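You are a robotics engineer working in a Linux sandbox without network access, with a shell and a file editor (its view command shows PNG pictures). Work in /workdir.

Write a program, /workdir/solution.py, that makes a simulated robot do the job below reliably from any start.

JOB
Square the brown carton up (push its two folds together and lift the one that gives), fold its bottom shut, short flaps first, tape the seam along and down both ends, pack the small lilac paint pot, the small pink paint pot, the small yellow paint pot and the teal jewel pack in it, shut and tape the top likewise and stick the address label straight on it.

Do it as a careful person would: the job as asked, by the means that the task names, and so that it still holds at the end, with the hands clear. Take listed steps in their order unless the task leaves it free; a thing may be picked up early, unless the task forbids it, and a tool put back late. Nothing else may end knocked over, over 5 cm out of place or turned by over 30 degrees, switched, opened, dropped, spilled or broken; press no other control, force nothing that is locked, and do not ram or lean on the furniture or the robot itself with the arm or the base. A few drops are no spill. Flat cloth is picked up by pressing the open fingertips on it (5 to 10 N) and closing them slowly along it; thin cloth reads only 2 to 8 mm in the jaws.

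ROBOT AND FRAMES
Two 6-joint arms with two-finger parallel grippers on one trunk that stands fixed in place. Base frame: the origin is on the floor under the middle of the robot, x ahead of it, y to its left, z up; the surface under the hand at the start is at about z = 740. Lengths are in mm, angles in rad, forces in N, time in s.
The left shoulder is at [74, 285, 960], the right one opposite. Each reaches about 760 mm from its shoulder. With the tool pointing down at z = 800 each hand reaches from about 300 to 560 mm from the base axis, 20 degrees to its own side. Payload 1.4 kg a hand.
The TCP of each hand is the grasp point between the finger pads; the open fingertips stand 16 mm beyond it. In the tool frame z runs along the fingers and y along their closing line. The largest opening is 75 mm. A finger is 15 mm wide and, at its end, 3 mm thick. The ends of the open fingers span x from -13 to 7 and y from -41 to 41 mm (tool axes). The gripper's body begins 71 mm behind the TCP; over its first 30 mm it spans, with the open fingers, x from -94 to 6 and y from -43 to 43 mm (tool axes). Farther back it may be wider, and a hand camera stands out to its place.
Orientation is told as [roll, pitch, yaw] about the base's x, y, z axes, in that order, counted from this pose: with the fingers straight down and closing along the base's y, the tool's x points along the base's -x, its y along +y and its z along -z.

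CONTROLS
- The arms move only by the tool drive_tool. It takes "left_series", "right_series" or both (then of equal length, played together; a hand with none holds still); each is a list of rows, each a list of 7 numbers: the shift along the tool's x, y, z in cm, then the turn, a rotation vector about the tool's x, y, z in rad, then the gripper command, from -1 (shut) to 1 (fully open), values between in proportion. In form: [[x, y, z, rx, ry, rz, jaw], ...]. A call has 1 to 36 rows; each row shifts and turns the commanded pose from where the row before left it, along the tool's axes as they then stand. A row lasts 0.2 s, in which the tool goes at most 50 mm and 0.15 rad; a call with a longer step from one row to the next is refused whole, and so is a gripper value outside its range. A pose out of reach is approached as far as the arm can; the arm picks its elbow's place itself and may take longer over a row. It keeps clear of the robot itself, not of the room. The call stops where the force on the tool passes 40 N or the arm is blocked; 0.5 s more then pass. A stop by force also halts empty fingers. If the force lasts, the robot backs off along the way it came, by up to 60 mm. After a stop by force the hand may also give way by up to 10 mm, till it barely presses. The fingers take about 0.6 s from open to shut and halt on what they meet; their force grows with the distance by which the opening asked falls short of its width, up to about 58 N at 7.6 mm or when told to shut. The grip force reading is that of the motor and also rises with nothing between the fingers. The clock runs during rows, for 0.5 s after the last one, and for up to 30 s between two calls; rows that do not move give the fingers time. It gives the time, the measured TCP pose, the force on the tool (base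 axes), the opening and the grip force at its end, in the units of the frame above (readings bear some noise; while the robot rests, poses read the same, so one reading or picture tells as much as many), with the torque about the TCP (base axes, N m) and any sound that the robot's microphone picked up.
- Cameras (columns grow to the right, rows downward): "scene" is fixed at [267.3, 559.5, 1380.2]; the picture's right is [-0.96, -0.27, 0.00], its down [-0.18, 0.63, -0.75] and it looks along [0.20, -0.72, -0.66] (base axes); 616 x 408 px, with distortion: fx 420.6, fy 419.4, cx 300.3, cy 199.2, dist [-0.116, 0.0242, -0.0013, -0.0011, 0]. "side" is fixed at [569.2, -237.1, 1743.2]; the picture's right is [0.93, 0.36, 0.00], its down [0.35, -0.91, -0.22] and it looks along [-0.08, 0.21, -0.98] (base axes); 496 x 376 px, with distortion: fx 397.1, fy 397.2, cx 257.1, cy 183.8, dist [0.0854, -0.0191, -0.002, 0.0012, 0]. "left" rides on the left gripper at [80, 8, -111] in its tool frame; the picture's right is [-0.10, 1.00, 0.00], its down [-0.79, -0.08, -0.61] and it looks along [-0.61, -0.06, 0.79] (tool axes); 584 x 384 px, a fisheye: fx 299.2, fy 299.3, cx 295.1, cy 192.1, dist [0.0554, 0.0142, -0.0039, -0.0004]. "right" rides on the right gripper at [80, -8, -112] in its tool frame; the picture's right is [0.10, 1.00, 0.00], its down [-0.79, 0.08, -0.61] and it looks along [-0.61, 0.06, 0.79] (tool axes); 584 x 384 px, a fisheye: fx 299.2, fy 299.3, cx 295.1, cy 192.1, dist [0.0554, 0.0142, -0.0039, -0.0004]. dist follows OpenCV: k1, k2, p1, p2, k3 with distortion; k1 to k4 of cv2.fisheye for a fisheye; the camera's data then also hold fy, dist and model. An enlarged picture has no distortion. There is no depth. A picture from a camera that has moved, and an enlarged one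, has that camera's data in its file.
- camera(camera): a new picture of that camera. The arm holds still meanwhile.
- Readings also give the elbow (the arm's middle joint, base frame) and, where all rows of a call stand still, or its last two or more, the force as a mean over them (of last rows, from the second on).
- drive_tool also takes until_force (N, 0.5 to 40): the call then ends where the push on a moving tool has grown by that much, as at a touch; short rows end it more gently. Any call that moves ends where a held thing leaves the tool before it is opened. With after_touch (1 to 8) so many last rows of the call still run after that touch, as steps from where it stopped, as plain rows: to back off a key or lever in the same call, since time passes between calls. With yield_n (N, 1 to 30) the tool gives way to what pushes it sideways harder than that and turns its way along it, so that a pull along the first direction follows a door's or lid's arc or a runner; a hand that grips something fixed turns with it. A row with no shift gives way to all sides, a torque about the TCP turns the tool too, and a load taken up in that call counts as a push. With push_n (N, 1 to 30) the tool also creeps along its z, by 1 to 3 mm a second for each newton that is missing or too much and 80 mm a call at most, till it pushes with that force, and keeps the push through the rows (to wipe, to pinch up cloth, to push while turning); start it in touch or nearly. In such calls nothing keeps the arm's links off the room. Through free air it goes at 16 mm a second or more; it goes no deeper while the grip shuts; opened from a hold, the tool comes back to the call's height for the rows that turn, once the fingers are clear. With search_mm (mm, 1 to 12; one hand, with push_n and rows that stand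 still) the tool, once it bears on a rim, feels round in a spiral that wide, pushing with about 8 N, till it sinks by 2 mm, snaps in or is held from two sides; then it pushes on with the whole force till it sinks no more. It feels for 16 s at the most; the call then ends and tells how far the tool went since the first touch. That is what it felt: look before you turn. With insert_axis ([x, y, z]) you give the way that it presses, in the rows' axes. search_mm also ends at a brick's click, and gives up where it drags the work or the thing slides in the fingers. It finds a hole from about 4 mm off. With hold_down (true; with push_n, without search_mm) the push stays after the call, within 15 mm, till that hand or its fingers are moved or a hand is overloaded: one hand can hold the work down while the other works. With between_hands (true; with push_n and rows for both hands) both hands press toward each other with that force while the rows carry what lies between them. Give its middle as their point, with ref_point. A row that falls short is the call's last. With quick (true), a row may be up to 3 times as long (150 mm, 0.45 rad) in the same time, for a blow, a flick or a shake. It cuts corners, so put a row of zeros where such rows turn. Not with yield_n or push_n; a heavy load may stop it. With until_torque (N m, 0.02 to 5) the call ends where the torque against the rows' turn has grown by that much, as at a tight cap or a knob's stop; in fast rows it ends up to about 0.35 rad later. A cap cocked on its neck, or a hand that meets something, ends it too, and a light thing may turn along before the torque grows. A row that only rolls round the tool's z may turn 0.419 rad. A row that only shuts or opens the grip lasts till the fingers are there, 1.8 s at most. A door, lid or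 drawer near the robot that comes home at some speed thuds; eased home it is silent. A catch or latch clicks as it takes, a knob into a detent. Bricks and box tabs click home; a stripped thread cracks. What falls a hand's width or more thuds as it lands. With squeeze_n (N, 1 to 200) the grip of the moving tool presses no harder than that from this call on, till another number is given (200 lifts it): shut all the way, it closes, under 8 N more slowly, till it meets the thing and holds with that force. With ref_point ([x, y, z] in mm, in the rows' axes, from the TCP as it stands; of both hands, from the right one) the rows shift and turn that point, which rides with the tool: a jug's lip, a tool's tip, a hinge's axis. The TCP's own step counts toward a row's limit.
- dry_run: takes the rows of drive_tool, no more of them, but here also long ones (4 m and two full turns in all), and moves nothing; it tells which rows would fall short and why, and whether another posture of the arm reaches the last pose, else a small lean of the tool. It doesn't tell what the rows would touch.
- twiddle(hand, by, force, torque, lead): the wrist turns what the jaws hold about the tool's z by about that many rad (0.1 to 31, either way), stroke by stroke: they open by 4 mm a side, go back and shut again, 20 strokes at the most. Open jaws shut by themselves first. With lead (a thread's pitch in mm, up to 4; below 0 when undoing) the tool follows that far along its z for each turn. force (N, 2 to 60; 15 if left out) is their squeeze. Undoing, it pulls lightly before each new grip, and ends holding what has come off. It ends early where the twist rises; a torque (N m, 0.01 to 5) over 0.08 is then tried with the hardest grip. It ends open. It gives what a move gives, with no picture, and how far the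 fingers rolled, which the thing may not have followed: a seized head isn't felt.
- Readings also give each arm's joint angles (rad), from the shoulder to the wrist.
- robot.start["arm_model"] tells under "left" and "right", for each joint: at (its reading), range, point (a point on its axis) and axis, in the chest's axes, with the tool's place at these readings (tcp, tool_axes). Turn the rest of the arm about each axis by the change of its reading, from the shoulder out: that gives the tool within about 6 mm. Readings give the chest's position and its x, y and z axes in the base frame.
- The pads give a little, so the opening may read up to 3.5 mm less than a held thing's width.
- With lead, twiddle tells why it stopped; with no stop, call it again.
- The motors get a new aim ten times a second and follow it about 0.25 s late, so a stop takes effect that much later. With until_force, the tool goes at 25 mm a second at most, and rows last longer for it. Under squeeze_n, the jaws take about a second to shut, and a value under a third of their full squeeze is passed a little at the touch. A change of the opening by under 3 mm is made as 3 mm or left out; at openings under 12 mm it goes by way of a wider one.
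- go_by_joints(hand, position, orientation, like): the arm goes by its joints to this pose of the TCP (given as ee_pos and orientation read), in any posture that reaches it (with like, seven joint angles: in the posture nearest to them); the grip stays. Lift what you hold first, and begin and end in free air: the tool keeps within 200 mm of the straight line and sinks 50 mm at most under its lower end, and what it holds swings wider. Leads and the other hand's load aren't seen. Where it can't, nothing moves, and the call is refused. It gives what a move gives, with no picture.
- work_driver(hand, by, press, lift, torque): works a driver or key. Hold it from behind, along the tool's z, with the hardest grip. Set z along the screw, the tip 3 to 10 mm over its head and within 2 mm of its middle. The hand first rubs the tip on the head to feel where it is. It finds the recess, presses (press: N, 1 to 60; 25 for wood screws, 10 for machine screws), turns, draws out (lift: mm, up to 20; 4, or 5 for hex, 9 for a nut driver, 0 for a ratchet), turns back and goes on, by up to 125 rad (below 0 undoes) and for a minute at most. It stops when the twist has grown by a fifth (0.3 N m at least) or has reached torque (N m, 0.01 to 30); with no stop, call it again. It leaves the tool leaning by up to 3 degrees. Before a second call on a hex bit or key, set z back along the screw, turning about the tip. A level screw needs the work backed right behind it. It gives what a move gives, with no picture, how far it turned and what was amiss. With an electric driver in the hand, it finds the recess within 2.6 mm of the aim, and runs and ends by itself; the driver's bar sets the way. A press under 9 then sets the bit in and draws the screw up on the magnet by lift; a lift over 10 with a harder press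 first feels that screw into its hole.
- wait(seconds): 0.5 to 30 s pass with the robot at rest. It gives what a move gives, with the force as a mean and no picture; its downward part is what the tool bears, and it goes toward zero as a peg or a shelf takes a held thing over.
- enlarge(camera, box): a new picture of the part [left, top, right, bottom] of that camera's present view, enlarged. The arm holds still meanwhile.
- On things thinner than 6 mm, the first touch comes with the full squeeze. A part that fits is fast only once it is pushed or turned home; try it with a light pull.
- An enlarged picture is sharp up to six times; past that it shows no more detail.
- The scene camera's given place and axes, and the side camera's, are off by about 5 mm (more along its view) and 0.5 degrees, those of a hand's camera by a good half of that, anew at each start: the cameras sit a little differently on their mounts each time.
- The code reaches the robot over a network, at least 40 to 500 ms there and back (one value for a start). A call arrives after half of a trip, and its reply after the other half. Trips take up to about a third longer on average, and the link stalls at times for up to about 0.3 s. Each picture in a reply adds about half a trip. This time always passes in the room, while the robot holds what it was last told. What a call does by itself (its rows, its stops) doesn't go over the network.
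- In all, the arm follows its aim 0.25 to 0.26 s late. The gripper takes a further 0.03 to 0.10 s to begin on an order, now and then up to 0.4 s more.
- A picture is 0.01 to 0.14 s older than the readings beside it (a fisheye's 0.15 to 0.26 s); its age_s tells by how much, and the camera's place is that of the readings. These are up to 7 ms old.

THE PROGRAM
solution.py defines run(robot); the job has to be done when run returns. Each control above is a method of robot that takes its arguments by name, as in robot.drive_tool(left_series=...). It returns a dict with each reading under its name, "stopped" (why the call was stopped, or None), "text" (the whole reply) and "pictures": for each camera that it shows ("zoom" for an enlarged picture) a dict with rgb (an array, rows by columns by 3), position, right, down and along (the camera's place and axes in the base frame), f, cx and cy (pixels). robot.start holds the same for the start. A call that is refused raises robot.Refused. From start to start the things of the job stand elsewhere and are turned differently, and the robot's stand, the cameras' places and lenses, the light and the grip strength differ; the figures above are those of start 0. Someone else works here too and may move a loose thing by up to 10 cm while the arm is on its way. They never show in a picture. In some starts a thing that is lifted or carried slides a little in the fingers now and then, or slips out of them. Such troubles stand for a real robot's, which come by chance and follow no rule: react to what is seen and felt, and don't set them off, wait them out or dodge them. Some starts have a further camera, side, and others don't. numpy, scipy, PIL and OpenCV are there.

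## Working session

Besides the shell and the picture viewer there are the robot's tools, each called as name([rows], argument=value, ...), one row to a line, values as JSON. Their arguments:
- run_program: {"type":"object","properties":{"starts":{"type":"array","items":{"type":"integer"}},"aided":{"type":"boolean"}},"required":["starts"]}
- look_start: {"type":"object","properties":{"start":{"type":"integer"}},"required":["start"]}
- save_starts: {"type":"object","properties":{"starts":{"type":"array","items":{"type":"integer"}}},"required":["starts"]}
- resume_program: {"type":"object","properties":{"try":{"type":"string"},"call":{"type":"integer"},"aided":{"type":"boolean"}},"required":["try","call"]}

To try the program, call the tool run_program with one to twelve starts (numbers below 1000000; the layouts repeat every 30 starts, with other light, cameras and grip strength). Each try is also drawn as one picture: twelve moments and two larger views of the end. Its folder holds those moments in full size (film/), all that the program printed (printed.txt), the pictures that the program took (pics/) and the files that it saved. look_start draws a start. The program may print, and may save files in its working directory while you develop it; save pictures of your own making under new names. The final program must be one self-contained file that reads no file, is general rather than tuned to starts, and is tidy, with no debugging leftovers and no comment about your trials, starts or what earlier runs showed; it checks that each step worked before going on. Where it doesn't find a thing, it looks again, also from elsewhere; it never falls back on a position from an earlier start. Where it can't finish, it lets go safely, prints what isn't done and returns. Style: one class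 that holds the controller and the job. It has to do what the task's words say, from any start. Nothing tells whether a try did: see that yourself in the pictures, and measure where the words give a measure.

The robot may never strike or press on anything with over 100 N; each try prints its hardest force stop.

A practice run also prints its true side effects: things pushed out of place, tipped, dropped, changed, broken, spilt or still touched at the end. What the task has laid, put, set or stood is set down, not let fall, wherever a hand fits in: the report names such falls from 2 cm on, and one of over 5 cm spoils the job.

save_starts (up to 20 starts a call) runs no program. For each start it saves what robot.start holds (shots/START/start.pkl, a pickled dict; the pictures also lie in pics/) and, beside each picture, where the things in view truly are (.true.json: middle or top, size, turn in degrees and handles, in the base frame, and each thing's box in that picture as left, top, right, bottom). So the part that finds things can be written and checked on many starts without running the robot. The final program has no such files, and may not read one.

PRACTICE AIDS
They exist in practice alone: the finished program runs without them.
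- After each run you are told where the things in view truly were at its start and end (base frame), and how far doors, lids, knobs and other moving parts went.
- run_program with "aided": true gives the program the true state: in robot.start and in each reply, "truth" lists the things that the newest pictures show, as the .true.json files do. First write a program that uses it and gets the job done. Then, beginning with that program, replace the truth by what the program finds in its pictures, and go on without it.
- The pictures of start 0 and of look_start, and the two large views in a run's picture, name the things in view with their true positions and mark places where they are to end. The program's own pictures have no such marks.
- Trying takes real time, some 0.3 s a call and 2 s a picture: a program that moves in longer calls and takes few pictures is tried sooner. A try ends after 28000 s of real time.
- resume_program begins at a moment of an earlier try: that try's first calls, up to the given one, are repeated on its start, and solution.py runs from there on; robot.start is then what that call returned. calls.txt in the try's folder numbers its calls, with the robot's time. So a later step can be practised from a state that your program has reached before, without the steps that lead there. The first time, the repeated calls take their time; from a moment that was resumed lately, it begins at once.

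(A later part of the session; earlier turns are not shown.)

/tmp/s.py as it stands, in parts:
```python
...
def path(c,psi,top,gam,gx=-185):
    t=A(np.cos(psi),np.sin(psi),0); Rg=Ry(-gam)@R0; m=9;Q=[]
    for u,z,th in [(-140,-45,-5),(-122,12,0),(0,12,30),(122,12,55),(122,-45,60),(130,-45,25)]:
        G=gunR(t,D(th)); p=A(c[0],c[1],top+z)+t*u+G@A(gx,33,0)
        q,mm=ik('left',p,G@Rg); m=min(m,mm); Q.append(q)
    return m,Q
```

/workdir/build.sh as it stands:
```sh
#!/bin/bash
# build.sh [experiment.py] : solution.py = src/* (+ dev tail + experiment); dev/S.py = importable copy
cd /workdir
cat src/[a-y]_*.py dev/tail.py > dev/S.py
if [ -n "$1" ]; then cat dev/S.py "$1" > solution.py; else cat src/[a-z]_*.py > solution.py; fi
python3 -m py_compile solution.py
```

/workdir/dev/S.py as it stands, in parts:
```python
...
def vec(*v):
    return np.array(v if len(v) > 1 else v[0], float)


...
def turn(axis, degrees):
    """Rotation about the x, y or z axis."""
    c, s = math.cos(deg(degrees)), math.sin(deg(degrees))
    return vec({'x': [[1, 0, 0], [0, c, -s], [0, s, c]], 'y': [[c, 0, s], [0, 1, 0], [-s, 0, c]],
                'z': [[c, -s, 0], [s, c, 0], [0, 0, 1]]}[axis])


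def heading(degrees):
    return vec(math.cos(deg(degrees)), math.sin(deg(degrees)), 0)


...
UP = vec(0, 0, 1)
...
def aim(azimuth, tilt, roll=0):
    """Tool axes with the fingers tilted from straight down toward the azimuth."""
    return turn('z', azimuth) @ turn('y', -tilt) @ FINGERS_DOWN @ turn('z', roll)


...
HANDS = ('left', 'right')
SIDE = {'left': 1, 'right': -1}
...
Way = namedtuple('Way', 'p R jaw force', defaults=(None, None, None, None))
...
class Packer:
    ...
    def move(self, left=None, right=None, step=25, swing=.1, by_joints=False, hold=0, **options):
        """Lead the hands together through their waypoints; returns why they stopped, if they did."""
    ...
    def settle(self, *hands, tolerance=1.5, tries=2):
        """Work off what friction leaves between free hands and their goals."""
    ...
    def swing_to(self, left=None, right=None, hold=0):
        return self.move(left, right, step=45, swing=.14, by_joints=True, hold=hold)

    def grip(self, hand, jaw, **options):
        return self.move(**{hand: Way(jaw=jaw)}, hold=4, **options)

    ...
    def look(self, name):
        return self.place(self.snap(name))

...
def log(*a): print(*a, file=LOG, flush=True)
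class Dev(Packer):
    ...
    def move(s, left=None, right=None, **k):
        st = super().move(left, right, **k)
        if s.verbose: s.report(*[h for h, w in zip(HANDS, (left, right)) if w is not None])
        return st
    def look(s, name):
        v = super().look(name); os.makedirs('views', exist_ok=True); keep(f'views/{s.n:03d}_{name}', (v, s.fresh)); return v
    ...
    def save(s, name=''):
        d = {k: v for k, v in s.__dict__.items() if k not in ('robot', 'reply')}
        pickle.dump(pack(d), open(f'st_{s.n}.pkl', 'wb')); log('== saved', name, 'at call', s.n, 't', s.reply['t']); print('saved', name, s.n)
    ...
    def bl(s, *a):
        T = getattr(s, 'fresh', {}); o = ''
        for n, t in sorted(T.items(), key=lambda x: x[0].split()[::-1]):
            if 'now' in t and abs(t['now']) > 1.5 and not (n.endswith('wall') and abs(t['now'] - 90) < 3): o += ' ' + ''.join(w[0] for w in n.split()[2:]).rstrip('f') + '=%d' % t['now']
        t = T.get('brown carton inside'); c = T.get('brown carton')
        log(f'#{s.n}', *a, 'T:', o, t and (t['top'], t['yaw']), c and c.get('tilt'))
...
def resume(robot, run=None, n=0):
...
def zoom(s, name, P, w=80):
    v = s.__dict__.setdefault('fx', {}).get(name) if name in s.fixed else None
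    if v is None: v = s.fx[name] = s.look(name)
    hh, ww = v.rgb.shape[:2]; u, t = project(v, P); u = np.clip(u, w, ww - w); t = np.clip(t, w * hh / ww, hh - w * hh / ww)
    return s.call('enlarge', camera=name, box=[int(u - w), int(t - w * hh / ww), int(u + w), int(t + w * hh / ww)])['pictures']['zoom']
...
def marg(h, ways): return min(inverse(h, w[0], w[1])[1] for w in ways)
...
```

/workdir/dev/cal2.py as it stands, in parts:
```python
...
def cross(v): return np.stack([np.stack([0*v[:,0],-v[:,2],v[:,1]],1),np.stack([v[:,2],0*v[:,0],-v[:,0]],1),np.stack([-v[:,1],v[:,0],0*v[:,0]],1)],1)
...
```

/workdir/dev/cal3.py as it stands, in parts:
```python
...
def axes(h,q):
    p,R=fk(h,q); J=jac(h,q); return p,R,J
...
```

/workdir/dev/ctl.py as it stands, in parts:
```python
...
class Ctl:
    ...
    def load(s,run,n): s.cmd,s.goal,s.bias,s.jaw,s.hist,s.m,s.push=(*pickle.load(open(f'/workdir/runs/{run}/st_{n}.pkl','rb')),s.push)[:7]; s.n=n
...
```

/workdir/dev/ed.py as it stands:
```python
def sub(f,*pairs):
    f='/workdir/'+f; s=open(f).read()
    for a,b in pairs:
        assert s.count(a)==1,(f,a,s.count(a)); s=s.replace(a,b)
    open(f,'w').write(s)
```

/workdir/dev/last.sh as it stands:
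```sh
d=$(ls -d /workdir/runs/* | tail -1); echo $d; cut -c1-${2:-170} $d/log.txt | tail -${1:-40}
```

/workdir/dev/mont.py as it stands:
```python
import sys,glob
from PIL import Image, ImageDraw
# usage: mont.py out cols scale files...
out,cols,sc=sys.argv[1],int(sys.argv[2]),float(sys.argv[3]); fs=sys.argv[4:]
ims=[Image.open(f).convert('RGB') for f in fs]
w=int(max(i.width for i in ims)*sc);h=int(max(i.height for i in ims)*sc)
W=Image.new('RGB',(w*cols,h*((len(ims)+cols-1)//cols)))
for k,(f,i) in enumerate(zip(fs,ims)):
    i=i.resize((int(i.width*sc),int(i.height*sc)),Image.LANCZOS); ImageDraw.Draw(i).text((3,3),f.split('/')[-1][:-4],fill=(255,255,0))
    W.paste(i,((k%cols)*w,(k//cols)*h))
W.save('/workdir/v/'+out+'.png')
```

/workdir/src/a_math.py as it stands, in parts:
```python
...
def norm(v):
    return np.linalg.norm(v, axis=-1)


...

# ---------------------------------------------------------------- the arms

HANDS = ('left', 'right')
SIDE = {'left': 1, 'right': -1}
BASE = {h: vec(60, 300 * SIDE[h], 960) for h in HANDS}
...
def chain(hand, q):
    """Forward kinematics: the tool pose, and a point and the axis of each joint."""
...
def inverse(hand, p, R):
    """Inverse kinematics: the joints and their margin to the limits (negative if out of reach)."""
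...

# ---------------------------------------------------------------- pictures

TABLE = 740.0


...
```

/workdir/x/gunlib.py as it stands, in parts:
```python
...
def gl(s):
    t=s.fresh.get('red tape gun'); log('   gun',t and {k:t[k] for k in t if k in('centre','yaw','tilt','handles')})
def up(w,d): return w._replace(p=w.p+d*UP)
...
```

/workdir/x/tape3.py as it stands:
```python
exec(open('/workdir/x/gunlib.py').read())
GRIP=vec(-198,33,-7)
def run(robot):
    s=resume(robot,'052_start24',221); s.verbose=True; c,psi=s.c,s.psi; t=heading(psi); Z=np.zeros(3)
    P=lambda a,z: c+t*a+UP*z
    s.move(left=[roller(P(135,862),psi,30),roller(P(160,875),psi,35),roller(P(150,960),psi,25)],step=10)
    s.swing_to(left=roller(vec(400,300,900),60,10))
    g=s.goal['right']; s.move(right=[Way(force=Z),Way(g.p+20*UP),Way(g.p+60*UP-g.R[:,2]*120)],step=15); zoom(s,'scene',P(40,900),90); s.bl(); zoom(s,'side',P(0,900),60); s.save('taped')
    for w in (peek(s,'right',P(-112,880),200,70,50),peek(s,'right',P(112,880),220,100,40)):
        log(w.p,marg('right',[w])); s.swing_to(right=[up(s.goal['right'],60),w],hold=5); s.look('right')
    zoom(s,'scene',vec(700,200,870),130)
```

```bash
cd /workdir; sed -i "s/for w in (peek(s,'right',P(-112,880),200,70,50),peek(s,'right',P(112,880),220,100,40)):/for w in (peek(s,'right',P(-112,900),200,65,25),):/" x/tape3.py; ./build.sh x/tape3.py; python3 dev/mock.py; grep '^\[' /tmp/mock/log.txt
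```

```text
sim time 15
[272.4 -41.5 971.3] 0.6898214680831211
```

resume_program(try="052_start24", call=221, aided=true)

```text
start 24: the program ran to its end; ended at 447 s after 8 calls; force stops 0; side effects: class gun is still touched; picture: runs/053_start24/film.png
truly, at the start (base frame, mm): brown carton middle [411.0, 33.0, 742.0], turned -72.0 degrees; small lilac paint pot middle [312.0, -321.0, 759.0], turned 157.0 degrees; brown carton inside top [368.0, 19.0, 818.0], turned -72.0 degrees; small pink paint pot middle [469.0, -315.0, 759.0], turned -79.0 degrees; small yellow paint pot middle [297.0, -185.0, 759.0], turned -104.0 degrees; teal jewel pack middle [377.0, -411.0, 753.0], turned 26.0 degrees; address label middle [601.0, -312.0, 815.0], turned -96.0 degrees; brown carton left bottom flap middle [319.0, 39.0, 748.0], turned to 0.0 degrees (shut 90.0, open 0.0); brown carton front bottom flap middle [326.0, 5.0, 742.0], turned to 0.0 degrees (shut 90.0, open 0.0); brown carton left wall middle [400.0, 66.0, 748.0], turned to 2.0 degrees (shut 90.0, open 0.0); brown carton back bottom flap middle [374.0, -138.0, 751.0], turned to 0.0 degrees (shut 90.0, open 0.0); brown carton right bottom flap middle [388.0, -170.0, 744.0], turned to -0.0 degrees (shut 90.0, open 0.0); brown carton back wall middle [458.0, -110.0, 751.0], turned to 178.0 degrees (shut 90.0, open 0.0); brown carton left top flap middle [480.0, 93.0, 748.0], turned to 0.0 degrees (shut 90.0, open 0.0); brown carton front top flap middle [495.0, 61.0, 742.0], turned to 0.0 degrees (shut 90.0, open 0.0); label feeder middle [627.0, -314.0, 777.0], turned -96.0 degrees
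truly, at the end (base frame, mm): brown carton middle [345.0, 103.0, 866.0], turned -152.0 degrees; small lilac paint pot middle [312.0, -321.0, 759.0], turned 157.0 degrees; brown carton inside top [381.0, 35.0, 911.0], turned -152.0 degrees; small pink paint pot middle [469.0, -315.0, 759.0], turned -79.0 degrees; small yellow paint pot middle [297.0, -185.0, 759.0], turned -104.0 degrees; teal jewel pack middle [377.0, -411.0, 753.0], turned 26.0 degrees; address label middle [601.0, -312.0, 815.0], turned -96.0 degrees; brown carton right bottom flap middle [314.0, -2.0, 912.0], turned to 91.9 degrees (shut 90.0, open 0.0); red tape gun middle [386.0, 281.0, 1048.0], turned -128.0 degrees; brown carton right wall middle [280.0, -19.0, 866.0], turned to 88.0 degrees (shut 90.0, open 0.0); brown carton back bottom flap middle [395.0, -2.0, 917.0], turned to 90.3 degrees (shut 90.0, open 0.0); brown carton front bottom flap middle [363.0, 69.0, 917.0], turned to 90.5 degrees (shut 90.0, open 0.0); brown carton back wall middle [413.0, -36.0, 866.0], turned to 92.0 degrees (shut 90.0, open 0.0); brown carton right top flap middle [280.0, -19.0, 782.0], turned to 0.0 degrees (shut 90.0, open 0.0); brown carton left bottom flap middle [444.0, 69.0, 910.0], turned to 94.8 degrees (shut 90.0, open 0.0); brown carton back top flap middle [412.0, -35.0, 778.0], turned to 0.8 degrees (shut 90.0, open 0.0)
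truly, parts that move: brown carton left bottom flap turns from 90 (shut) to 0 (open) degrees: 0 at the start, 0 to 94.8 on the way, 94.8 at the end; brown carton front bottom flap turns from 90 (shut) to 0 (open) degrees: 0 at the start, 0 to 90.5 on the way, 90.5 at the end; brown carton left wall turns from 90 (shut) to 0 (open) degrees: 2 at the start, 2 to 88 on the way, 88 at the end; brown carton back bottom flap turns from 90 (shut) to 0 (open) degrees: 0 at the start, 0 to 90.4 on the way, 90.3 at the end; brown carton right bottom flap turns from 90 (shut) to 0 (open) degrees: -0 at the start, -0 to 91.9 on the way, 91.9 at the end; brown carton back wall turns from 90 (shut) to 0 (open) degrees: 178 at the start, 92 to 178 on the way, 92 at the end; brown carton left top flap turns from 90 (shut) to 0 (open) degrees: 0 at the start, 0 to 0 on the way, -0 at the end; brown carton front top flap turns from 90 (shut) to 0 (open) degrees: 0 at the start, 0 to 1 on the way, 0.9 at the end
saved taped 226
```

```bash
cd /workdir; dev/last.sh 60 200; d=$(ls -d runs/* | tail -1); python3 dev/mont.py a 2 1.1 $(ls $d/pics/*.png | tail -4)
```

```text
/workdir/runs/053_start24
#222 l at [ 565.5  123.2 1149. ] err [ 0.3  0.7 -4.4] rot [ 0.  -0.6 -0.4] F [-1.4  0.6 -7.1] w 21.8
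#223 l at [ 405.6  296.  1103.2] err [-1.4 -2.1  2.5] rot [-0.4  0.2 -1.2] F [ 0.7  0.5 -2.1] w 21.8
#224 r at [ 361.7 -106.3 1004.9] err [11.1  0.7  5. ] rot [-0.1 -1.7 -0.7] F [-3.7  2.2 -0.7] w 0.0
#225 T:  bb=90 fb=90 lb=94 rb=91 ([381.0, 35.0, 911.0], -152.0) 90
== saved taped at call 226 t 442.4
[272.4 -41.5 971.3] 0.6898214680831211
#227 r at [270.3 -42.2 971.8] err [-2.  -0.7  0.5] rot [-0.2  0.3  0.6] F [ 0.  -0.6 -2.9] w 74.9
```

View /workdir/v/a.png

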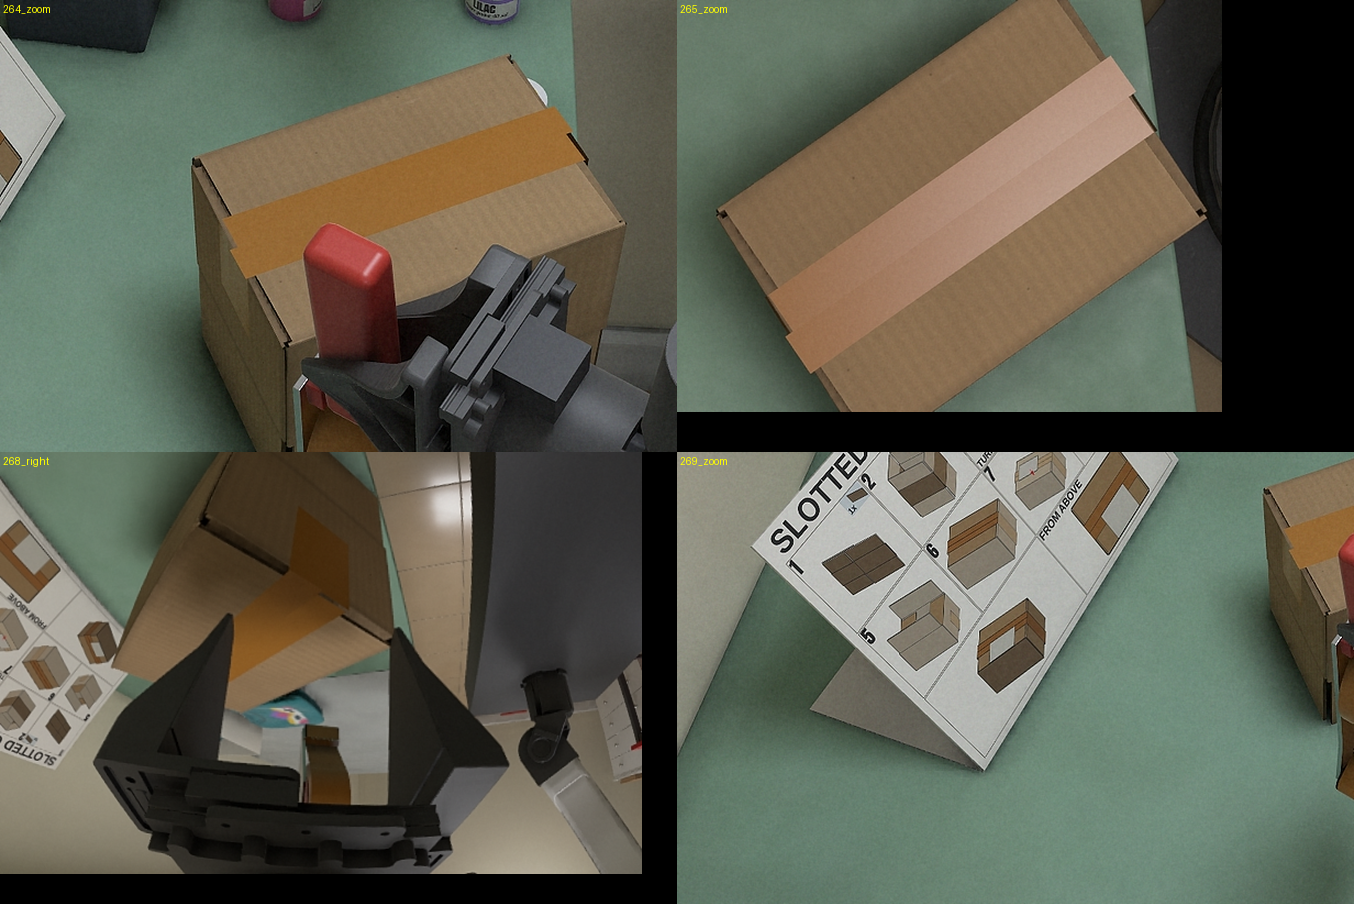

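```bash
cd /workdir; grep -l '"side"' shots/*/pics/*.json 2>/dev/null | head -0; python3 - <<'EOF'
import cv2,glob,json,numpy as np
# largest existing view of the card: zoom pictures with much white
best=[]
for f in glob.glob('runs/*/pics/*zoom.png'):
    im=cv2.imread(f); h=cv2.cvtColor(im,cv2.COLOR_BGR2HSV); best.append((((h[...,1]<30)&(h[...,2]>150)).mean(),f,im.shape))
for b in sorted(best)[-5:]: print(b)
EOF
```

```text
(np.float64(0.16152688172043012), 'runs/004_start0/pics/008_zoom.png', (375, 496, 3))
(np.float64(0.2187727114734414), 'runs/046_start24/pics/172_zoom.png', (411, 616, 3))
(np.float64(0.243747311827957), 'runs/004_start0/pics/001_zoom.png', (375, 496, 3))
(np.float64(0.43523655913978493), 'runs/004_start0/pics/003_zoom.png', (375, 496, 3))
(np.float64(0.448752688172043), 'runs/004_start0/pics/002_zoom.png', (375, 496, 3))
```

```bash
cd /workdir; python3 dev/mont.py a 2 1.5 runs/004_start0/pics/002_zoom.png runs/004_start0/pics/003_zoom.png
```

```text
(no output)
```

View /workdir/v/a.png

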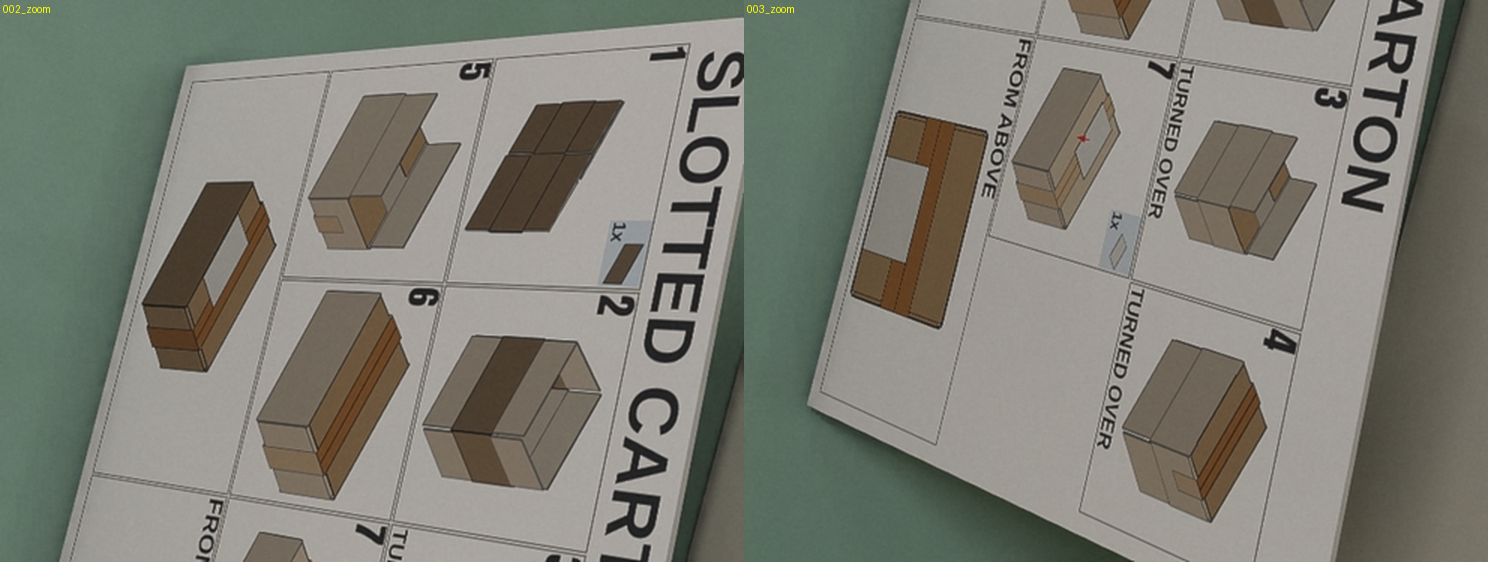

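```bash
cd /workdir; python3 - <<'EOF'
import json,glob,collections
seen={}
for f in glob.glob('shots/*/pics/*.true.json'):
    d=json.load(open(f)); 
    if isinstance(d,dict): ks=tuple(d.keys()); d=d.get('things',[])
    for t in d: seen.setdefault(t['name'],t)
for n,t in seen.items():
    if any(k in n for k in('label','carton','pot','pack','gun','goal','card','sheet')) and 'flap' not in n or 'front top' in n: print(t)
print([n for n in seen if 'carton' not in n])
EOF
```

```text
{'name': 'brown carton', 'centre': [462.0, 19.0, 742.0], 'size': [220.0, 101.0, 4.0], 'yaw': -74.0, 'tilt': 0, 'foot_top_z': [740.0, 743.0]}
{'name': 'small lilac paint pot', 'centre': [311.0, -366.0, 759.0], 'size': [45.0, 45.0, 38.0], 'yaw': -4.0, 'tilt': 0, 'foot_top_z': [740.0, 778.0]}
{'name': 'brown carton inside', 'top': [419.0, 6.0, 818.0], 'size': [208.0, 138.0], 'yaw': -74.0}
{'name': 'small pink paint pot', 'centre': [309.0, -106.0, 759.0], 'size': [45.0, 45.0, 38.0], 'yaw': 124.0, 'tilt': 0, 'foot_top_z': [740.0, 778.0], 'box': [199, 181, 216, 197]}
{'name': 'small yellow paint pot', 'centre': [409.0, -323.0, 759.0], 'size': [45.0, 45.0, 38.0], 'yaw': -69.0, 'tilt': 0, 'foot_top_z': [740.0, 778.0]}
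{'name': 'teal jewel pack', 'centre': [489.0, -413.0, 753.0], 'size': [70.0, 45.0, 26.0], 'yaw': 106.0, 'tilt': 0, 'foot_top_z': [740.0, 766.0], 'box': [294, 248, 324, 279]}
{'name': 'address label', 'centre': [599.0, -373.0, 815.0], 'size': [76.0, 114.0, 0.0], 'yaw': -57.0, 'tilt': 0, 'foot_top_z': [814.0, 816.0], 'box': [320, 209, 368, 260]}
{'name': 'brown carton left wall', 'centre': [452.0, 52.0, 748.0], 'moves': 'turns', 'axis': [-0.96, -0.27, 0.0], 'pivot': [473.0, -20.0, 749.0], 'now': 2.0, 'shut_open': [90.0, 0.0], 'box': [204, 95, 260, 151]}
{'name': 'brown carton back wall', 'centre': [503.0, -126.0, 751.0], 'moves': 'turns', 'axis': [-0.96, -0.27, 0.0], 'pivot': [534.0, -231.0, 749.0], 'now': 178.0, 'shut_open': [90.0, 0.0], 'box': [235, 130, 310, 207]}
{'name': 'brown carton front top flap', 'centre': [547.0, 43.0, 742.0], 'handles': [[576.0, 51.0, 742.0]], 'moves': 'turns', 'axis': [0.27, -0.96, 0.0], 'pivot': [511.0, 33.0, 742.0], 'now': 0.0, 'shut_open': [90.0, 0.0], 'box': [250, 80, 281, 131]}
{'name': 'label feeder', 'centre': [621.0, -359.0, 777.0], 'size': [120.0, 118.0, 75.0], 'yaw': -57.0, 'tilt': 0, 'foot_top_z': [740.0, 815.0], 'box': [315, 196, 379, 255]}
{'name': 'red tape gun', 'centre': [502.0, 270.0, 769.0], 'size': [307.0, 125.0, 58.0], 'yaw': 10.0, 'tilt': 0, 'foot_top_z': [740.0, 798.0], 'handles': [[413.0, 238.0, 769.0]], 'box': [130, 101, 176, 197]}
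{'name': 'brown carton right wall', 'centre': [432.0, -115.0, 744.0], 'moves': 'turns', 'axis': [-0.86, 0.52, 0.0], 'pivot': [471.0, -51.0, 743.0], 'now': 2.0, 'shut_open': [90.0, 0.0]}
['small lilac paint pot', 'small pink paint pot', 'small yellow paint pot', 'teal jewel pack', 'address label', 'label feeder', 'red tape gun']
```

```bash
cd /workdir
cat >> x/gunlib.py <<'EOF'
def tipway(P,az,tilt,F=(0,0,0),roll=0):
    R=aim(az,tilt,roll); return Way(vec(P)-R[:,2]*16,R,0,vec(F))
EOF
cat > x/flip1.py <<'EOF'
exec(open('/workdir/x/gunlib.py').read())
def run(robot):
    s=resume(robot,'053_start24',226); s.verbose=True; c,psi=vec(381,35,0),28; t=heading(psi); n=heading(psi+90); Z=np.zeros(3)
    w=Way(vec(295,245,762),turn('z',56)@FLIP,0)
    s.swing_to(left=up(w,110)); s.move(left=up(w,12),step=15); s.settle('left'); s.move(left=w,step=4,hold=1); s.load['left']=None; s.move(left=w); s.grip('left',55); s.move(left=up(w,110)._replace(jaw=55),hold=3); s.look('left'); gl(s); s.contact['left']=10*UP
    AZ={'left':-58,'right':98}
    def W(a,z,gap=0,N=0): return {h:tipway(c+t*a+UP*z+n*SIDE[h]*(79+gap),AZ[h],48,-n*SIDE[h]*N) for h in HANDS}
    s.swing_to(**W(-20,920,50)); s.move(**W(-20,812,12)); s.settle(*HANDS); s.save('beside')
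    s.move(**W(-20,812,0,4.5),step=4,hold=2); zoom(s,'scene',c+UP*880,110); s.bl()
    for z in (850,880,905,925):
        s.move(**W(-20,z,0,4.5),step=8,hold=2); zoom(s,'scene',c+UP*880,110); s.bl(z)
    s.save('hanging')
EOF
./build.sh x/flip1.py; python3 dev/mock.py
```

```text
sim time 29
```

resume_program(try="053_start24", call=226, aided=true)

```text
start 24: the program ran to its end; ended at 474 s after 22 calls; force stops 0; side effects: class carton is still touched; class carton back is still touched; picture: runs/054_start24/film.png
truly, at the start (base frame, mm): brown carton middle [411.0, 33.0, 742.0], turned -72.0 degrees; small lilac paint pot middle [312.0, -321.0, 759.0], turned 157.0 degrees; brown carton inside top [368.0, 19.0, 818.0], turned -72.0 degrees; small pink paint pot middle [469.0, -315.0, 759.0], turned -79.0 degrees; small yellow paint pot middle [297.0, -185.0, 759.0], turned -104.0 degrees; teal jewel pack middle [377.0, -411.0, 753.0], turned 26.0 degrees; address label middle [601.0, -312.0, 815.0], turned -96.0 degrees; brown carton left bottom flap middle [319.0, 39.0, 748.0], turned to 0.0 degrees (shut 90.0, open 0.0); brown carton front bottom flap middle [326.0, 5.0, 742.0], turned to 0.0 degrees (shut 90.0, open 0.0); brown carton left wall middle [400.0, 66.0, 748.0], turned to 2.0 degrees (shut 90.0, open 0.0); brown carton back bottom flap middle [374.0, -138.0, 751.0], turned to 0.0 degrees (shut 90.0, open 0.0); brown carton right bottom flap middle [388.0, -170.0, 744.0], turned to -0.0 degrees (shut 90.0, open 0.0); brown carton back wall middle [458.0, -110.0, 751.0], turned to 178.0 degrees (shut 90.0, open 0.0); brown carton left top flap middle [480.0, 93.0, 748.0], turned to 0.0 degrees (shut 90.0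, open 0.0); brown carton front top flap middle [495.0, 61.0, 742.0], turned to 0.0 degrees (shut 90.0, open 0.0); label feeder middle [627.0, -314.0, 777.0], turned -96.0 degrees
truly, at the end (base frame, mm): brown carton middle [342.0, 103.0, 974.0], turned -149.0 degrees; small lilac paint pot middle [312.0, -321.0, 759.0], turned 157.0 degrees; brown carton inside top [383.0, 38.0, 1019.0], turned -149.0 degrees; small pink paint pot middle [469.0, -315.0, 759.0], turned -79.0 degrees; small yellow paint pot middle [297.0, -185.0, 759.0], turned -104.0 degrees; teal jewel pack middle [377.0, -411.0, 753.0], turned 26.0 degrees; address label middle [601.0, -312.0, 815.0], turned -96.0 degrees; brown carton front top flap middle [341.0, 102.0, 885.0], turned to -0.4 degrees (shut 90.0, open 0.0); brown carton back top flap middle [416.0, -32.0, 886.0], turned to 0.6 degrees (shut 90.0, open 0.0); brown carton back wall middle [418.0, -31.0, 975.0], turned to 92.0 degrees (shut 90.0, open 0.0); brown carton front bottom flap middle [363.0, 71.0, 1025.0], turned to 90.5 degrees (shut 90.0, open 0.0); brown carton back bottom flap middle [399.0, 3.0, 1026.0], turned to 90.3 degrees (shut 90.0, open 0.0); brown carton right top flap middle [283.0, -23.0, 893.0], turned to 0.0 degrees (shut 90.0, open 0.0); brown carton right wall middle [284.0, -22.0, 977.0], turned to 88.0 degrees (shut 90.0, open 0.0); brown carton right bottom flap middle [318.0, -2.0, 1022.0], turned to 91.5 degrees (shut 90.0, open 0.0); brown carton left bottom flap middle [443.0, 76.0, 1017.0], turned to 94.5 degrees (shut 90.0, open 0.0)
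truly, parts that move: brown carton left bottom flap turns from 90 (shut) to 0 (open) degrees: 0 at the start, 0 to 94.8 on the way, 94.5 at the end; brown carton front bottom flap turns from 90 (shut) to 0 (open) degrees: 0 at the start, 0 to 90.5 on the way, 90.5 at the end; brown carton left wall turns from 90 (shut) to 0 (open) degrees: 2 at the start, 2 to 88 on the way, 88 at the end; brown carton back bottom flap turns from 90 (shut) to 0 (open) degrees: 0 at the start, 0 to 90.3 on the way, 90.3 at the end; brown carton right bottom flap turns from 90 (shut) to 0 (open) degrees: -0 at the start, -0 to 91.9 on the way, 91.5 at the end; brown carton back wall turns from 90 (shut) to 0 (open) degrees: 178 at the start, 92 to 178 on the way, 92 at the end; brown carton left top flap turns from 90 (shut) to 0 (open) degrees: 0 at the start, 0 to 0 on the way, -0 at the end; brown carton front top flap turns from 90 (shut) to 0 (open) degrees: 0 at the start, -0.4 to 1 on the way, -0.4 at the end
saved beside 238
saved hanging 248
```

```bash
cd /workdir; dev/last.sh 60 200; d=$(ls -d runs/* | tail -1); python3 dev/mont.py a 3 0.8 $(ls $d/pics/*zoom.png | tail -5)
```

```text
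/workdir/runs/054_start24
#227 l at [295.1 241.8 869. ] err [ 0.1 -3.2 -3. ] rot [-1.6 -0.2  1.7] F [-3.7  2.  -5.1] w 21.8
#228 l at [290.7 246.1 771.8] err [-4.3  1.1 -2.2] rot [-0.2  0.4 -0.2] F [ 1.2  1.7 -1.7] w 21.8
#230 l at [291.2 246.7 762.7] err [-3.8  1.7  0.7] rot [0.1 0.3 0.1] F [-0.7 -0.1  3.2] w 21.8
#231 l at [291.5 246.8 762.6] err [-3.5  1.8  0.6] rot [0.1 0.2 0.1] F [-0.9  0.5  6.9] w 21.8
#232 l at [290.  248.9 759.5] err [-5.   3.9 -2.5] rot [0.7 0.6 0. ] F [0.2 0.3 2.9] w 55.0
#233 l at [292.9 248.1 871. ] err [-2.1  3.1 -1. ] rot [0.6 0.4 0.1] F [-0.9 -0.7 -2.5] w 55.0
   gun {'centre': [312.0, 302.0, 769.0], 'yaw': 55.0, 'tilt': 0, 'handles': [[273.0, 216.0, 769.0]]}
#235 l at [295.5 152.8 929.7] err [-0.9  3.2 -1. ] rot [ 0.9 -0.4 -0.8] F [ 2.7 -0.7  1.7] w 0.0
#235 r at [423.5 -99.2 932.7] err [-2.1  0.9  2. ] rot [0.4 0.4 0.2] F [-6.  -0.3 -1.6] w 0.0
#236 l at [300.8 125.4 813.9] err [-13.6   9.4  -8.9] rot [ 1.8  3.1 -0.5] F [1.5 1.  2.2] w 0.0
#236 r at [399.8 -68.2 823.3] err [-7.9 -1.7  0.6] rot [-0.5  1.6  0.6] F [ 0.9 -0.6  1.3] w 0.0
== saved beside at call 238 t 464.5
#239 l at [312.8 112.4 819.1] err [-7.1  7.  -3.7] rot [0.2 1.2 0.5] F [-9.9 16.5  3.9] w 0.0
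#239 r at [411.2 -67.5 823. ] err [  9.2 -11.6   0.3] rot [ 0.4 -0.  -2.2] F [ 10.4 -11.3  -0.3] w 0.0
#240 T:  bb=90 fb=90 lb=94 rb=91 ([383.0, 36.0, 911.0], -150.0) 90
#241 l at [307.5 113.1 850. ] err [-12.5   7.6 -10.7] rot [1.2 2.6 0.4] F [-5.7 10.  -4.8] w 0.0
#241 r at [410.3 -66.7 859.3] err [  8.3 -10.8  -1.4] rot [ 0.   0.4 -2.1] F [ 4.9 -9.2 -2.9] w 0.0
#242 850 T:  bb=90 fb=90 lb=94 rb=91 ([381.0, 37.0, 943.0], -149.0) 87
#243 l at [307.2 112.9 879.7] err [-12.7   7.4 -11. ] rot [1.3 2.7 0.5] F [-6.1  9.  -4.8] w 0.0
#243 r at [410.5 -66.1 888.9] err [  8.4 -10.2  -1.8] rot [ 0.2  0.2 -2.2] F [ 4.9 -9.  -2.9] w 0.0
#244 880 T:  bb=90 fb=90 lb=94 rb=91 ([381.0, 37.0, 973.0], -149.0) 88
#245 l at [308.2 112.5 904.9] err [-11.7   7.1 -10.8] rot [1.2 2.6 0.4] F [-6.8  8.6 -5. ] w 0.0
#245 r at [411.7 -65.9 913.9] err [  9.6 -10.   -1.8] rot [ 0.1  0.5 -2.3] F [ 5.2 -8.7 -3. ] w 0.0
#246 905 T:  bb=90 fb=90 lb=94 rb=91 ([382.0, 38.0, 998.0], -149.0) 88
#247 l at [310.3 112.1 928.5] err [-9.7  6.7 -7.2] rot [0.8 1.9 0.5] F [-7.3  8.  -4.6] w 0.0
#247 r at [411.8 -65.9 932.1] err [  9.7 -10.   -3.6] rot [ 0.   0.8 -2.3] F [ 5.5 -9.1 -3.1] w 0.0
#248 925 T:  bb=90 fb=90 lb=94 rb=91 ([383.0, 38.0, 1019.0], -149.0) 90
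== saved hanging at call 248 t 473.7
```

View /workdir/v/a.png

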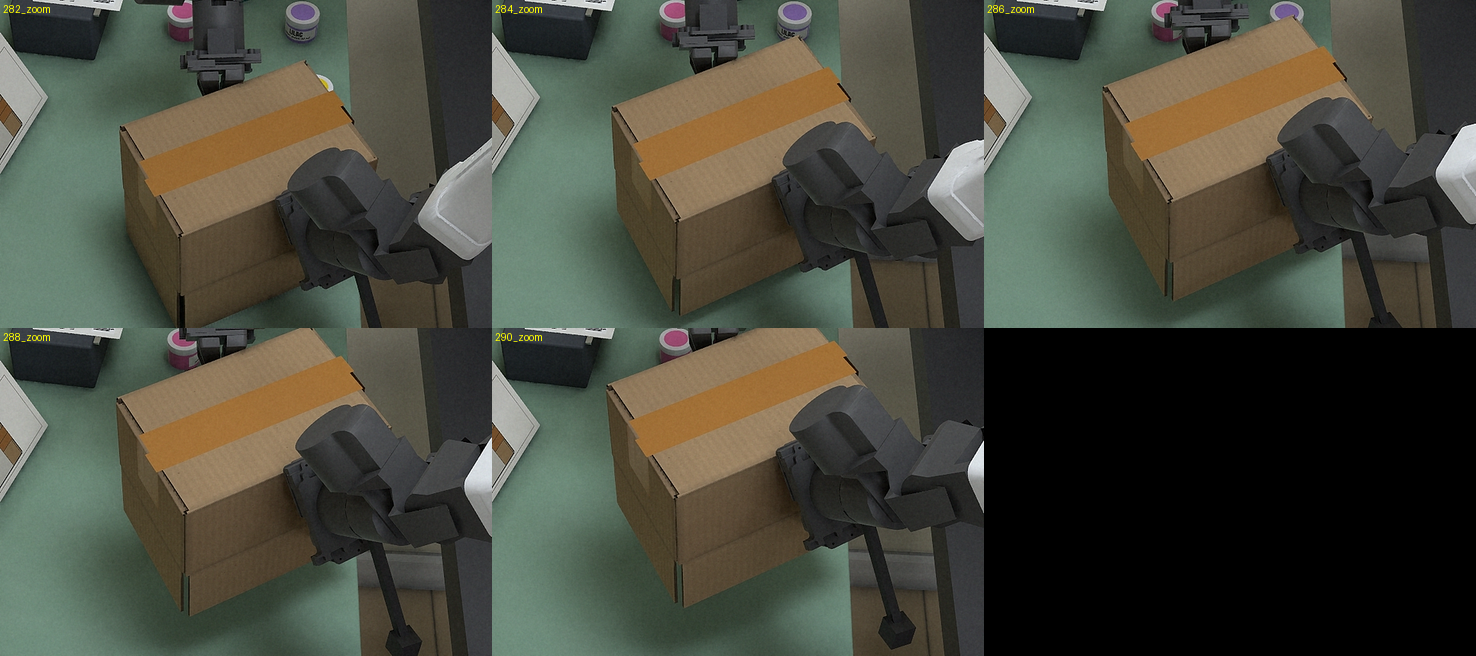

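```bash
cd /workdir; python3 - <<'EOF'
import sys; sys.path.insert(0,'dev')
from ed import sub
sub('src/a_math.py',('''

# ---------------------------------------------------------------- the arms
''','''

def lean(azimuth, sideways, tilt):
    """Like aim(), with the fingers also leaning to the left of the azimuth."""
    return turn('z', azimuth) @ turn('x', sideways) @ aim(0, tilt)


# ---------------------------------------------------------------- the arms
'''),
('''

# ---------------------------------------------------------------- pictures
''','''

def beads(radius, *corners, gap=18):
    """Spheres (x, y, z, radius) strung along a line through the corners."""
    points = np.vstack([np.linspace(a, b, 2 + int(norm(vec(b) - vec(a)) / gap))[:-1]
                        for a, b in zip(corners, corners[1:])] + [corners[-1]])
    return np.c_[points, np.full(len(points), radius)]


FINGER = np.vstack([beads(1, (6, 1.5, 15), (6, 8, -10), (6, 29, -50), (-50, 29, -50), (-3, 1.5, 15)),
                    beads(1, (-3, 1.5, 15), (-50, 1.5, -35), (-94, 1.5, -49), (-94, 14, -55))])
PALM = np.vstack([beads(12, (-5, 34, -74), (-83, 34, -74), (-83, -34, -74), (-5, -34, -74), (-5, 34, -74)),
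                  beads(15, (-80, 0, -74), (-80, 0, -102)), beads(30, (-46, 0, -100), (-46, 0, -175), gap=30),
                  beads(6, (0, 0, -122), (70, 0, -122), gap=10), beads(16, (86, -6, -123), (86, 6, -123))])


def body(c, jaw, load=None):
    """Spheres that cover an arm from the elbow on, with what it holds (given in tool axes)."""
    finger = FINGER + vec(0, jaw / 2, 0, 0)
    hand = np.vstack([finger, finger * vec(1, -1, 1, 1), PALM] + ([] if load is None else [load]))
    o, axis = c.origins, np.cross(c.origins[4] - c.origins[3], c.axes[3]) / 74
    share = np.linspace(0, 1, 8)[:, None]
    arm = np.vstack([o[2] + (o[3] - o[2]) * share, (o[3] + o[4]) / 2 + axis * 20, o[4], o[4] + axis * 55])
    return np.vstack([np.c_[c.p + hand[:, :3] @ c.R.T, hand[:, 3]], np.c_[arm, np.full(len(arm), 38)]])


Block = namedtuple('Block', 'centre R half')


def block(origin, R, low, high):
    return Block(origin + R @ (vec(low) + vec(high)) / 2, R, (vec(high) - vec(low)) / 2)


def clearance(spheres, thing):
    """How far each sphere keeps off a block."""
    beyond = abs((spheres[..., :3] - thing.centre) @ thing.R) - thing.half
    return norm(np.maximum(beyond, 0)) + np.minimum(beyond.max(-1), 0) - spheres[..., 3]


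# ---------------------------------------------------------------- pictures
'''))
EOF
cat >> x/gunlib.py <<'EOF'
def clear(h,w,B,skip=0):
    sp=body(chain(h,inverse(h,w[0],w[1])[0]),w.jaw or 0); d=np.min([clearance(sp,b) for b in B],0); loc=(sp[:,:3]-w[0])@w[1]
    d[loc[:,2]>16-skip]=999; k=d.argmin(); return '%.0f@%s'%(d[k],loc[k].round().astype(int).tolist())
def tipR(P,R,F=(0,0,0)): return Way(vec(P)-R[:,2]*16,R,0,vec(F))
EOF
cat > x/flip1.py <<'EOF'
exec(open('/workdir/x/gunlib.py').read())
def run(robot):
    s=resume(robot,'054_start24',238); s.verbose=True; c,psi=vec(381,35,0),28; t=heading(psi); n=heading(psi+90); Z=np.zeros(3)
    def W(a,z,gap=0,N=0): return {h:tipR(c+t*a+UP*z+n*SIDE[h]*(80+gap),lean(psi,-SIDE[h]*46,15),-n*SIDE[h]*N) for h in HANDS}
    B=[block(c,turn('z',psi),(-113,-79,740),(113,79,919))]
    log([(clear(h,w,B,20),marg(h,[w,W(-20,930)[h]])) for h,w in W(-20,812).items()], clear('left',W(-20,812)['left'],[block(vec(312,302,0),turn('z',55),(-154,-63,740),(154,63,798))]))
    s.move(**{h:Way(s.goal[h].p+n*SIDE[h]*40+UP*30) for h in HANDS}); s.swing_to(**W(-20,840,45)); s.move(**W(-20,814,12)); s.settle(*HANDS); zoom(s,'side',c+UP*880,70); s.bl(); s.save('beside')
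    s.move(**W(-20,814,0,4.5),step=4,hold=2); zoom(s,'scene',c+UP*880,110); s.bl()
    for z in (850,880,905,925):
        s.move(**W(-20,z,0,4.5),step=8,hold=2); zoom(s,'scene',c+UP*880,110); s.bl(z)
    s.save('hanging')
EOF
./build.sh x/flip1.py; python3 dev/mock.py; head -1 /tmp/mock/log.txt
```

```text
sim time 15
[('11@[6, -8, -10]', np.float64(0.246848804189447)), ('11@[6, 8, -10]', np.float64(0.6164757387933443))] 34@[6, 22, -37]
```

resume_program(try="054_start24", call=238, aided=true)

```text
start 24: the program ran to its end; ended at 476 s after 16 calls; force stops 0; side effects: class carton back is still touched; class carton is still touched; picture: runs/055_start24/film.png
truly, at the start (base frame, mm): brown carton middle [411.0, 33.0, 742.0], turned -72.0 degrees; small lilac paint pot middle [312.0, -321.0, 759.0], turned 157.0 degrees; brown carton inside top [368.0, 19.0, 818.0], turned -72.0 degrees; small pink paint pot middle [469.0, -315.0, 759.0], turned -79.0 degrees; small yellow paint pot middle [297.0, -185.0, 759.0], turned -104.0 degrees; teal jewel pack middle [377.0, -411.0, 753.0], turned 26.0 degrees; address label middle [601.0, -312.0, 815.0], turned -96.0 degrees; brown carton left bottom flap middle [319.0, 39.0, 748.0], turned to 0.0 degrees (shut 90.0, open 0.0); brown carton front bottom flap middle [326.0, 5.0, 742.0], turned to 0.0 degrees (shut 90.0, open 0.0); brown carton left wall middle [400.0, 66.0, 748.0], turned to 2.0 degrees (shut 90.0, open 0.0); brown carton back bottom flap middle [374.0, -138.0, 751.0], turned to 0.0 degrees (shut 90.0, open 0.0); brown carton right bottom flap middle [388.0, -170.0, 744.0], turned to -0.0 degrees (shut 90.0, open 0.0); brown carton back wall middle [458.0,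 -110.0, 751.0], turned to 178.0 degrees (shut 90.0, open 0.0); brown carton left top flap middle [480.0, 93.0, 748.0], turned to 0.0 degrees (shut 90.0, open 0.0); brown carton front top flap middle [495.0, 61.0, 742.0], turned to 0.0 degrees (shut 90.0, open 0.0); label feeder middle [627.0, -314.0, 777.0], turned -96.0 degrees
truly, at the end (base frame, mm): brown carton middle [343.0, 98.0, 867.0], turned -153.0 degrees; small lilac paint pot middle [312.0, -321.0, 759.0], turned 157.0 degrees; brown carton inside top [378.0, 30.0, 912.0], turned -153.0 degrees; small pink paint pot middle [469.0, -315.0, 759.0], turned -79.0 degrees; small yellow paint pot middle [297.0, -185.0, 759.0], turned -104.0 degrees; teal jewel pack middle [377.0, -411.0, 753.0], turned 26.0 degrees; address label middle [601.0, -312.0, 815.0], turned -96.0 degrees; brown carton front top flap middle [343.0, 98.0, 778.0], turned to 0.9 degrees (shut 90.0, open 0.0); brown carton back top flap middle [408.0, -41.0, 778.0], turned to 0.6 degrees (shut 90.0, open 0.0); brown carton back wall middle [408.0, -41.0, 867.0], turned to 92.0 degrees (shut 90.0, open 0.0); brown carton right top flap middle [276.0, -22.0, 782.0], turned to 0.0 degrees (shut 90.0, open 0.0); brown carton right wall middle [276.0, -22.0, 867.0], turned to 88.0 degrees (shut 90.0, open 0.0); brown carton back bottom flap middle [391.0, -7.0, 917.0], turned to 90.3 degrees (shut 90.0, open 0.0); brown carton right bottom flap middle [311.0, -6.0, 913.0], turned to 91.7 degrees (shut 90.0, open 0.0); brown carton front bottom flap middle [360.0, 64.0, 917.0], turned to 90.5 degrees (shut 90.0, open 0.0); brown carton left bottom flap middle [441.0, 64.0, 910.0], turned to 94.8 degrees (shut 90.0, open 0.0)
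truly, parts that move: brown carton left bottom flap turns from 90 (shut) to 0 (open) degrees: 0 at the start, 0 to 94.8 on the way, 94.8 at the end; brown carton front bottom flap turns from 90 (shut) to 0 (open) degrees: 0 at the start, 0 to 90.5 on the way, 90.5 at the end; brown carton left wall turns from 90 (shut) to 0 (open) degrees: 2 at the start, 2 to 88 on the way, 88 at the end; brown carton back bottom flap turns from 90 (shut) to 0 (open) degrees: 0 at the start, 0 to 90.3 on the way, 90.3 at the end; brown carton right bottom flap turns from 90 (shut) to 0 (open) degrees: -0 at the start, -0 to 91.9 on the way, 91.7 at the end; brown carton back wall turns from 90 (shut) to 0 (open) degrees: 178 at the start, 92 to 178 on the way, 92 at the end; brown carton left top flap turns from 90 (shut) to 0 (open) degrees: 0 at the start, 0 to 0 on the way, -0 at the end; brown carton front top flap turns from 90 (shut) to 0 (open) degrees: 0 at the start, 0 to 1 on the way, 0.9 at the end
saved beside 244
saved hanging 254
```

```bash
cd /workdir; dev/last.sh 60 200; d=$(ls -d runs/* | tail -1); python3 dev/mont.py a 3 0.7 $(ls $d/pics/*zoom.png | tail -6)
```

```text
/workdir/runs/055_start24
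[('11@[6, -8, -10]', np.float64(0.246848804189447)), ('11@[6, 8, -10]', np.float64(0.6164757387933443))] 34@[6, 22, -37]
#239 l at [302.8 151.4 855.8] err [7.2 0.  3.1] rot [-0.6 -1.8  1.2] F [ 1.3 -1.9  0.5] w 0.0
#239 r at [ 433.8 -100.8  853.4] err [7.3 1.  0.7] rot [ 0.  -1.1 -1.3] F [ 0.2 -0.1 -2.7] w 0.0
#240 note: None left hand out of reach, approached as far as the arm can: row 5 (row 5: the arm would meet the robot's body; short by 2.0 mm and 0.14 rad)
#240 l at [286.8 151.4 844.9] err [-9.   7.5 -5.9] rot [ 29.3 -32.4 -52.3] F [-1.2 -0.5  2.6] w 0.0
#240 r at [ 423.7 -102.9  852.1] err [ 0.1 -6.4  1.4] rot [  5.3 -40.   36.3] F [-5.5 -0.4 -0.1] w 0.0
#241 l at [284.2 121.3 810. ] err [-27.1   6.5 -14.8] rot [ 28.1 -31.3 -53.7] F [0.8 0.7 1.9] w 0.0
#241 r at [410.6 -80.6 811.2] err [  2.5 -13.2 -13.5] rot [  5.6 -37.7  34.5] F [ 1.3 -0.3  0.9] w 0.0
#244 T:  bb=90 fb=90 lb=94 rb=91 ([380.0, 37.0, 911.0], -152.0) 90
== saved beside at call 244 t 470.1
#245 l at [278.2  88.5 811.3] err [-38.7 -15.6 -13.4] rot [ 23.9 -34.  -53.2] F [-0.3  1.4  2.7] w 0.0
#245 r at [382.3 -74.6 790.5] err [-20.1 -17.8 -34.2] rot [  5.2 -32.   34.2] F [ 3.2  0.4 -0.6] w 0.0
#246 T:  bb=90 fb=90 rb=91 ([380.0, 33.0, 911.0], -151.0) 90
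#247 note: None left hand out of reach, approached as far as the arm can: row 1 (row 1: the arm would meet the robot's body; short by 16.0 mm and 0.0 rad)
#247 l at [278.   86.8 809.8] err [-38.9 -17.3 -51. ] rot [ 23.5 -34.1 -53.1] F [ 1.3  1.5 -0.1] w 0.0
#247 r at [379.  -75.3 811.6] err [-23.5 -18.5 -49.1] rot [  5.3 -34.6  34.3] F [ 5.1 -1.2 -0.7] w 0.0
#248 850 T:  bb=90 fb=90 lb=94 rb=91 ([380.0, 33.0, 911.0], -151.0) 90
#249 note: None left hand out of reach, approached as far as the arm can: row 1 (row 1: the arm would meet the robot's body; short by 8.0 mm and 0.0 rad)
#249 l at [277.9  86.8 809. ] err [-39.  -17.3 -81.7] rot [ 23.5 -34.2 -53. ] F [ 1.7  0.7 -1.2] w 0.0
#249 r at [374.6 -77.5 813.7] err [-27.8 -20.7 -77. ] rot [  5.  -34.9  34.5] F [ 4.4 -0.8 -1. ] w 0.0
#250 880 T:  bb=90 fb=90 lb=94 rb=91 ([380.0, 33.0, 911.0], -151.0) 90
#251 note: None left hand out of reach, approached as far as the arm can: row 1 (row 1: the arm would meet the robot's body; short by 6.0 mm and 0.0 rad)
#251 l at [277.6  86.9 808.5] err [ -39.3  -17.2 -107.2] rot [ 23.5 -34.3 -53. ] F [ 1.3  0.8 -1.7] w 0.0
#251 r at [372.  -78.8 818.3] err [-30.5 -22.  -97.4] rot [  4.9 -35.   34.7] F [ 4.7  0.9 -1.1] w 0.0
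#252 905 T:  bb=90 fb=90 lb=94 rb=91 ([380.0, 33.0, 911.0], -151.0) 90
#253 note: None left hand out of reach, approached as far as the arm can: row 1 (row 1: the arm would meet the robot's body; short by 7.0 mm and 0.0 rad)
#253 l at [277.4  87.  808.2] err [ -39.5  -17.1 -127.6] rot [ 23.5 -34.3 -52.9] F [ 1.   1.2 -0.3] w 0.0
#253 r at [365.5 -81.6 818.8] err [ -37.   -24.8 -116.9] rot [  4.7 -34.2  34.8] F [ 5.7  0.1 -2.9] w 0.0
#254 925 T:  bb=90 fb=90 lb=94 rb=91 ([378.0, 30.0, 911.0], -153.0) 90
== saved hanging at call 254 t 475.6
```

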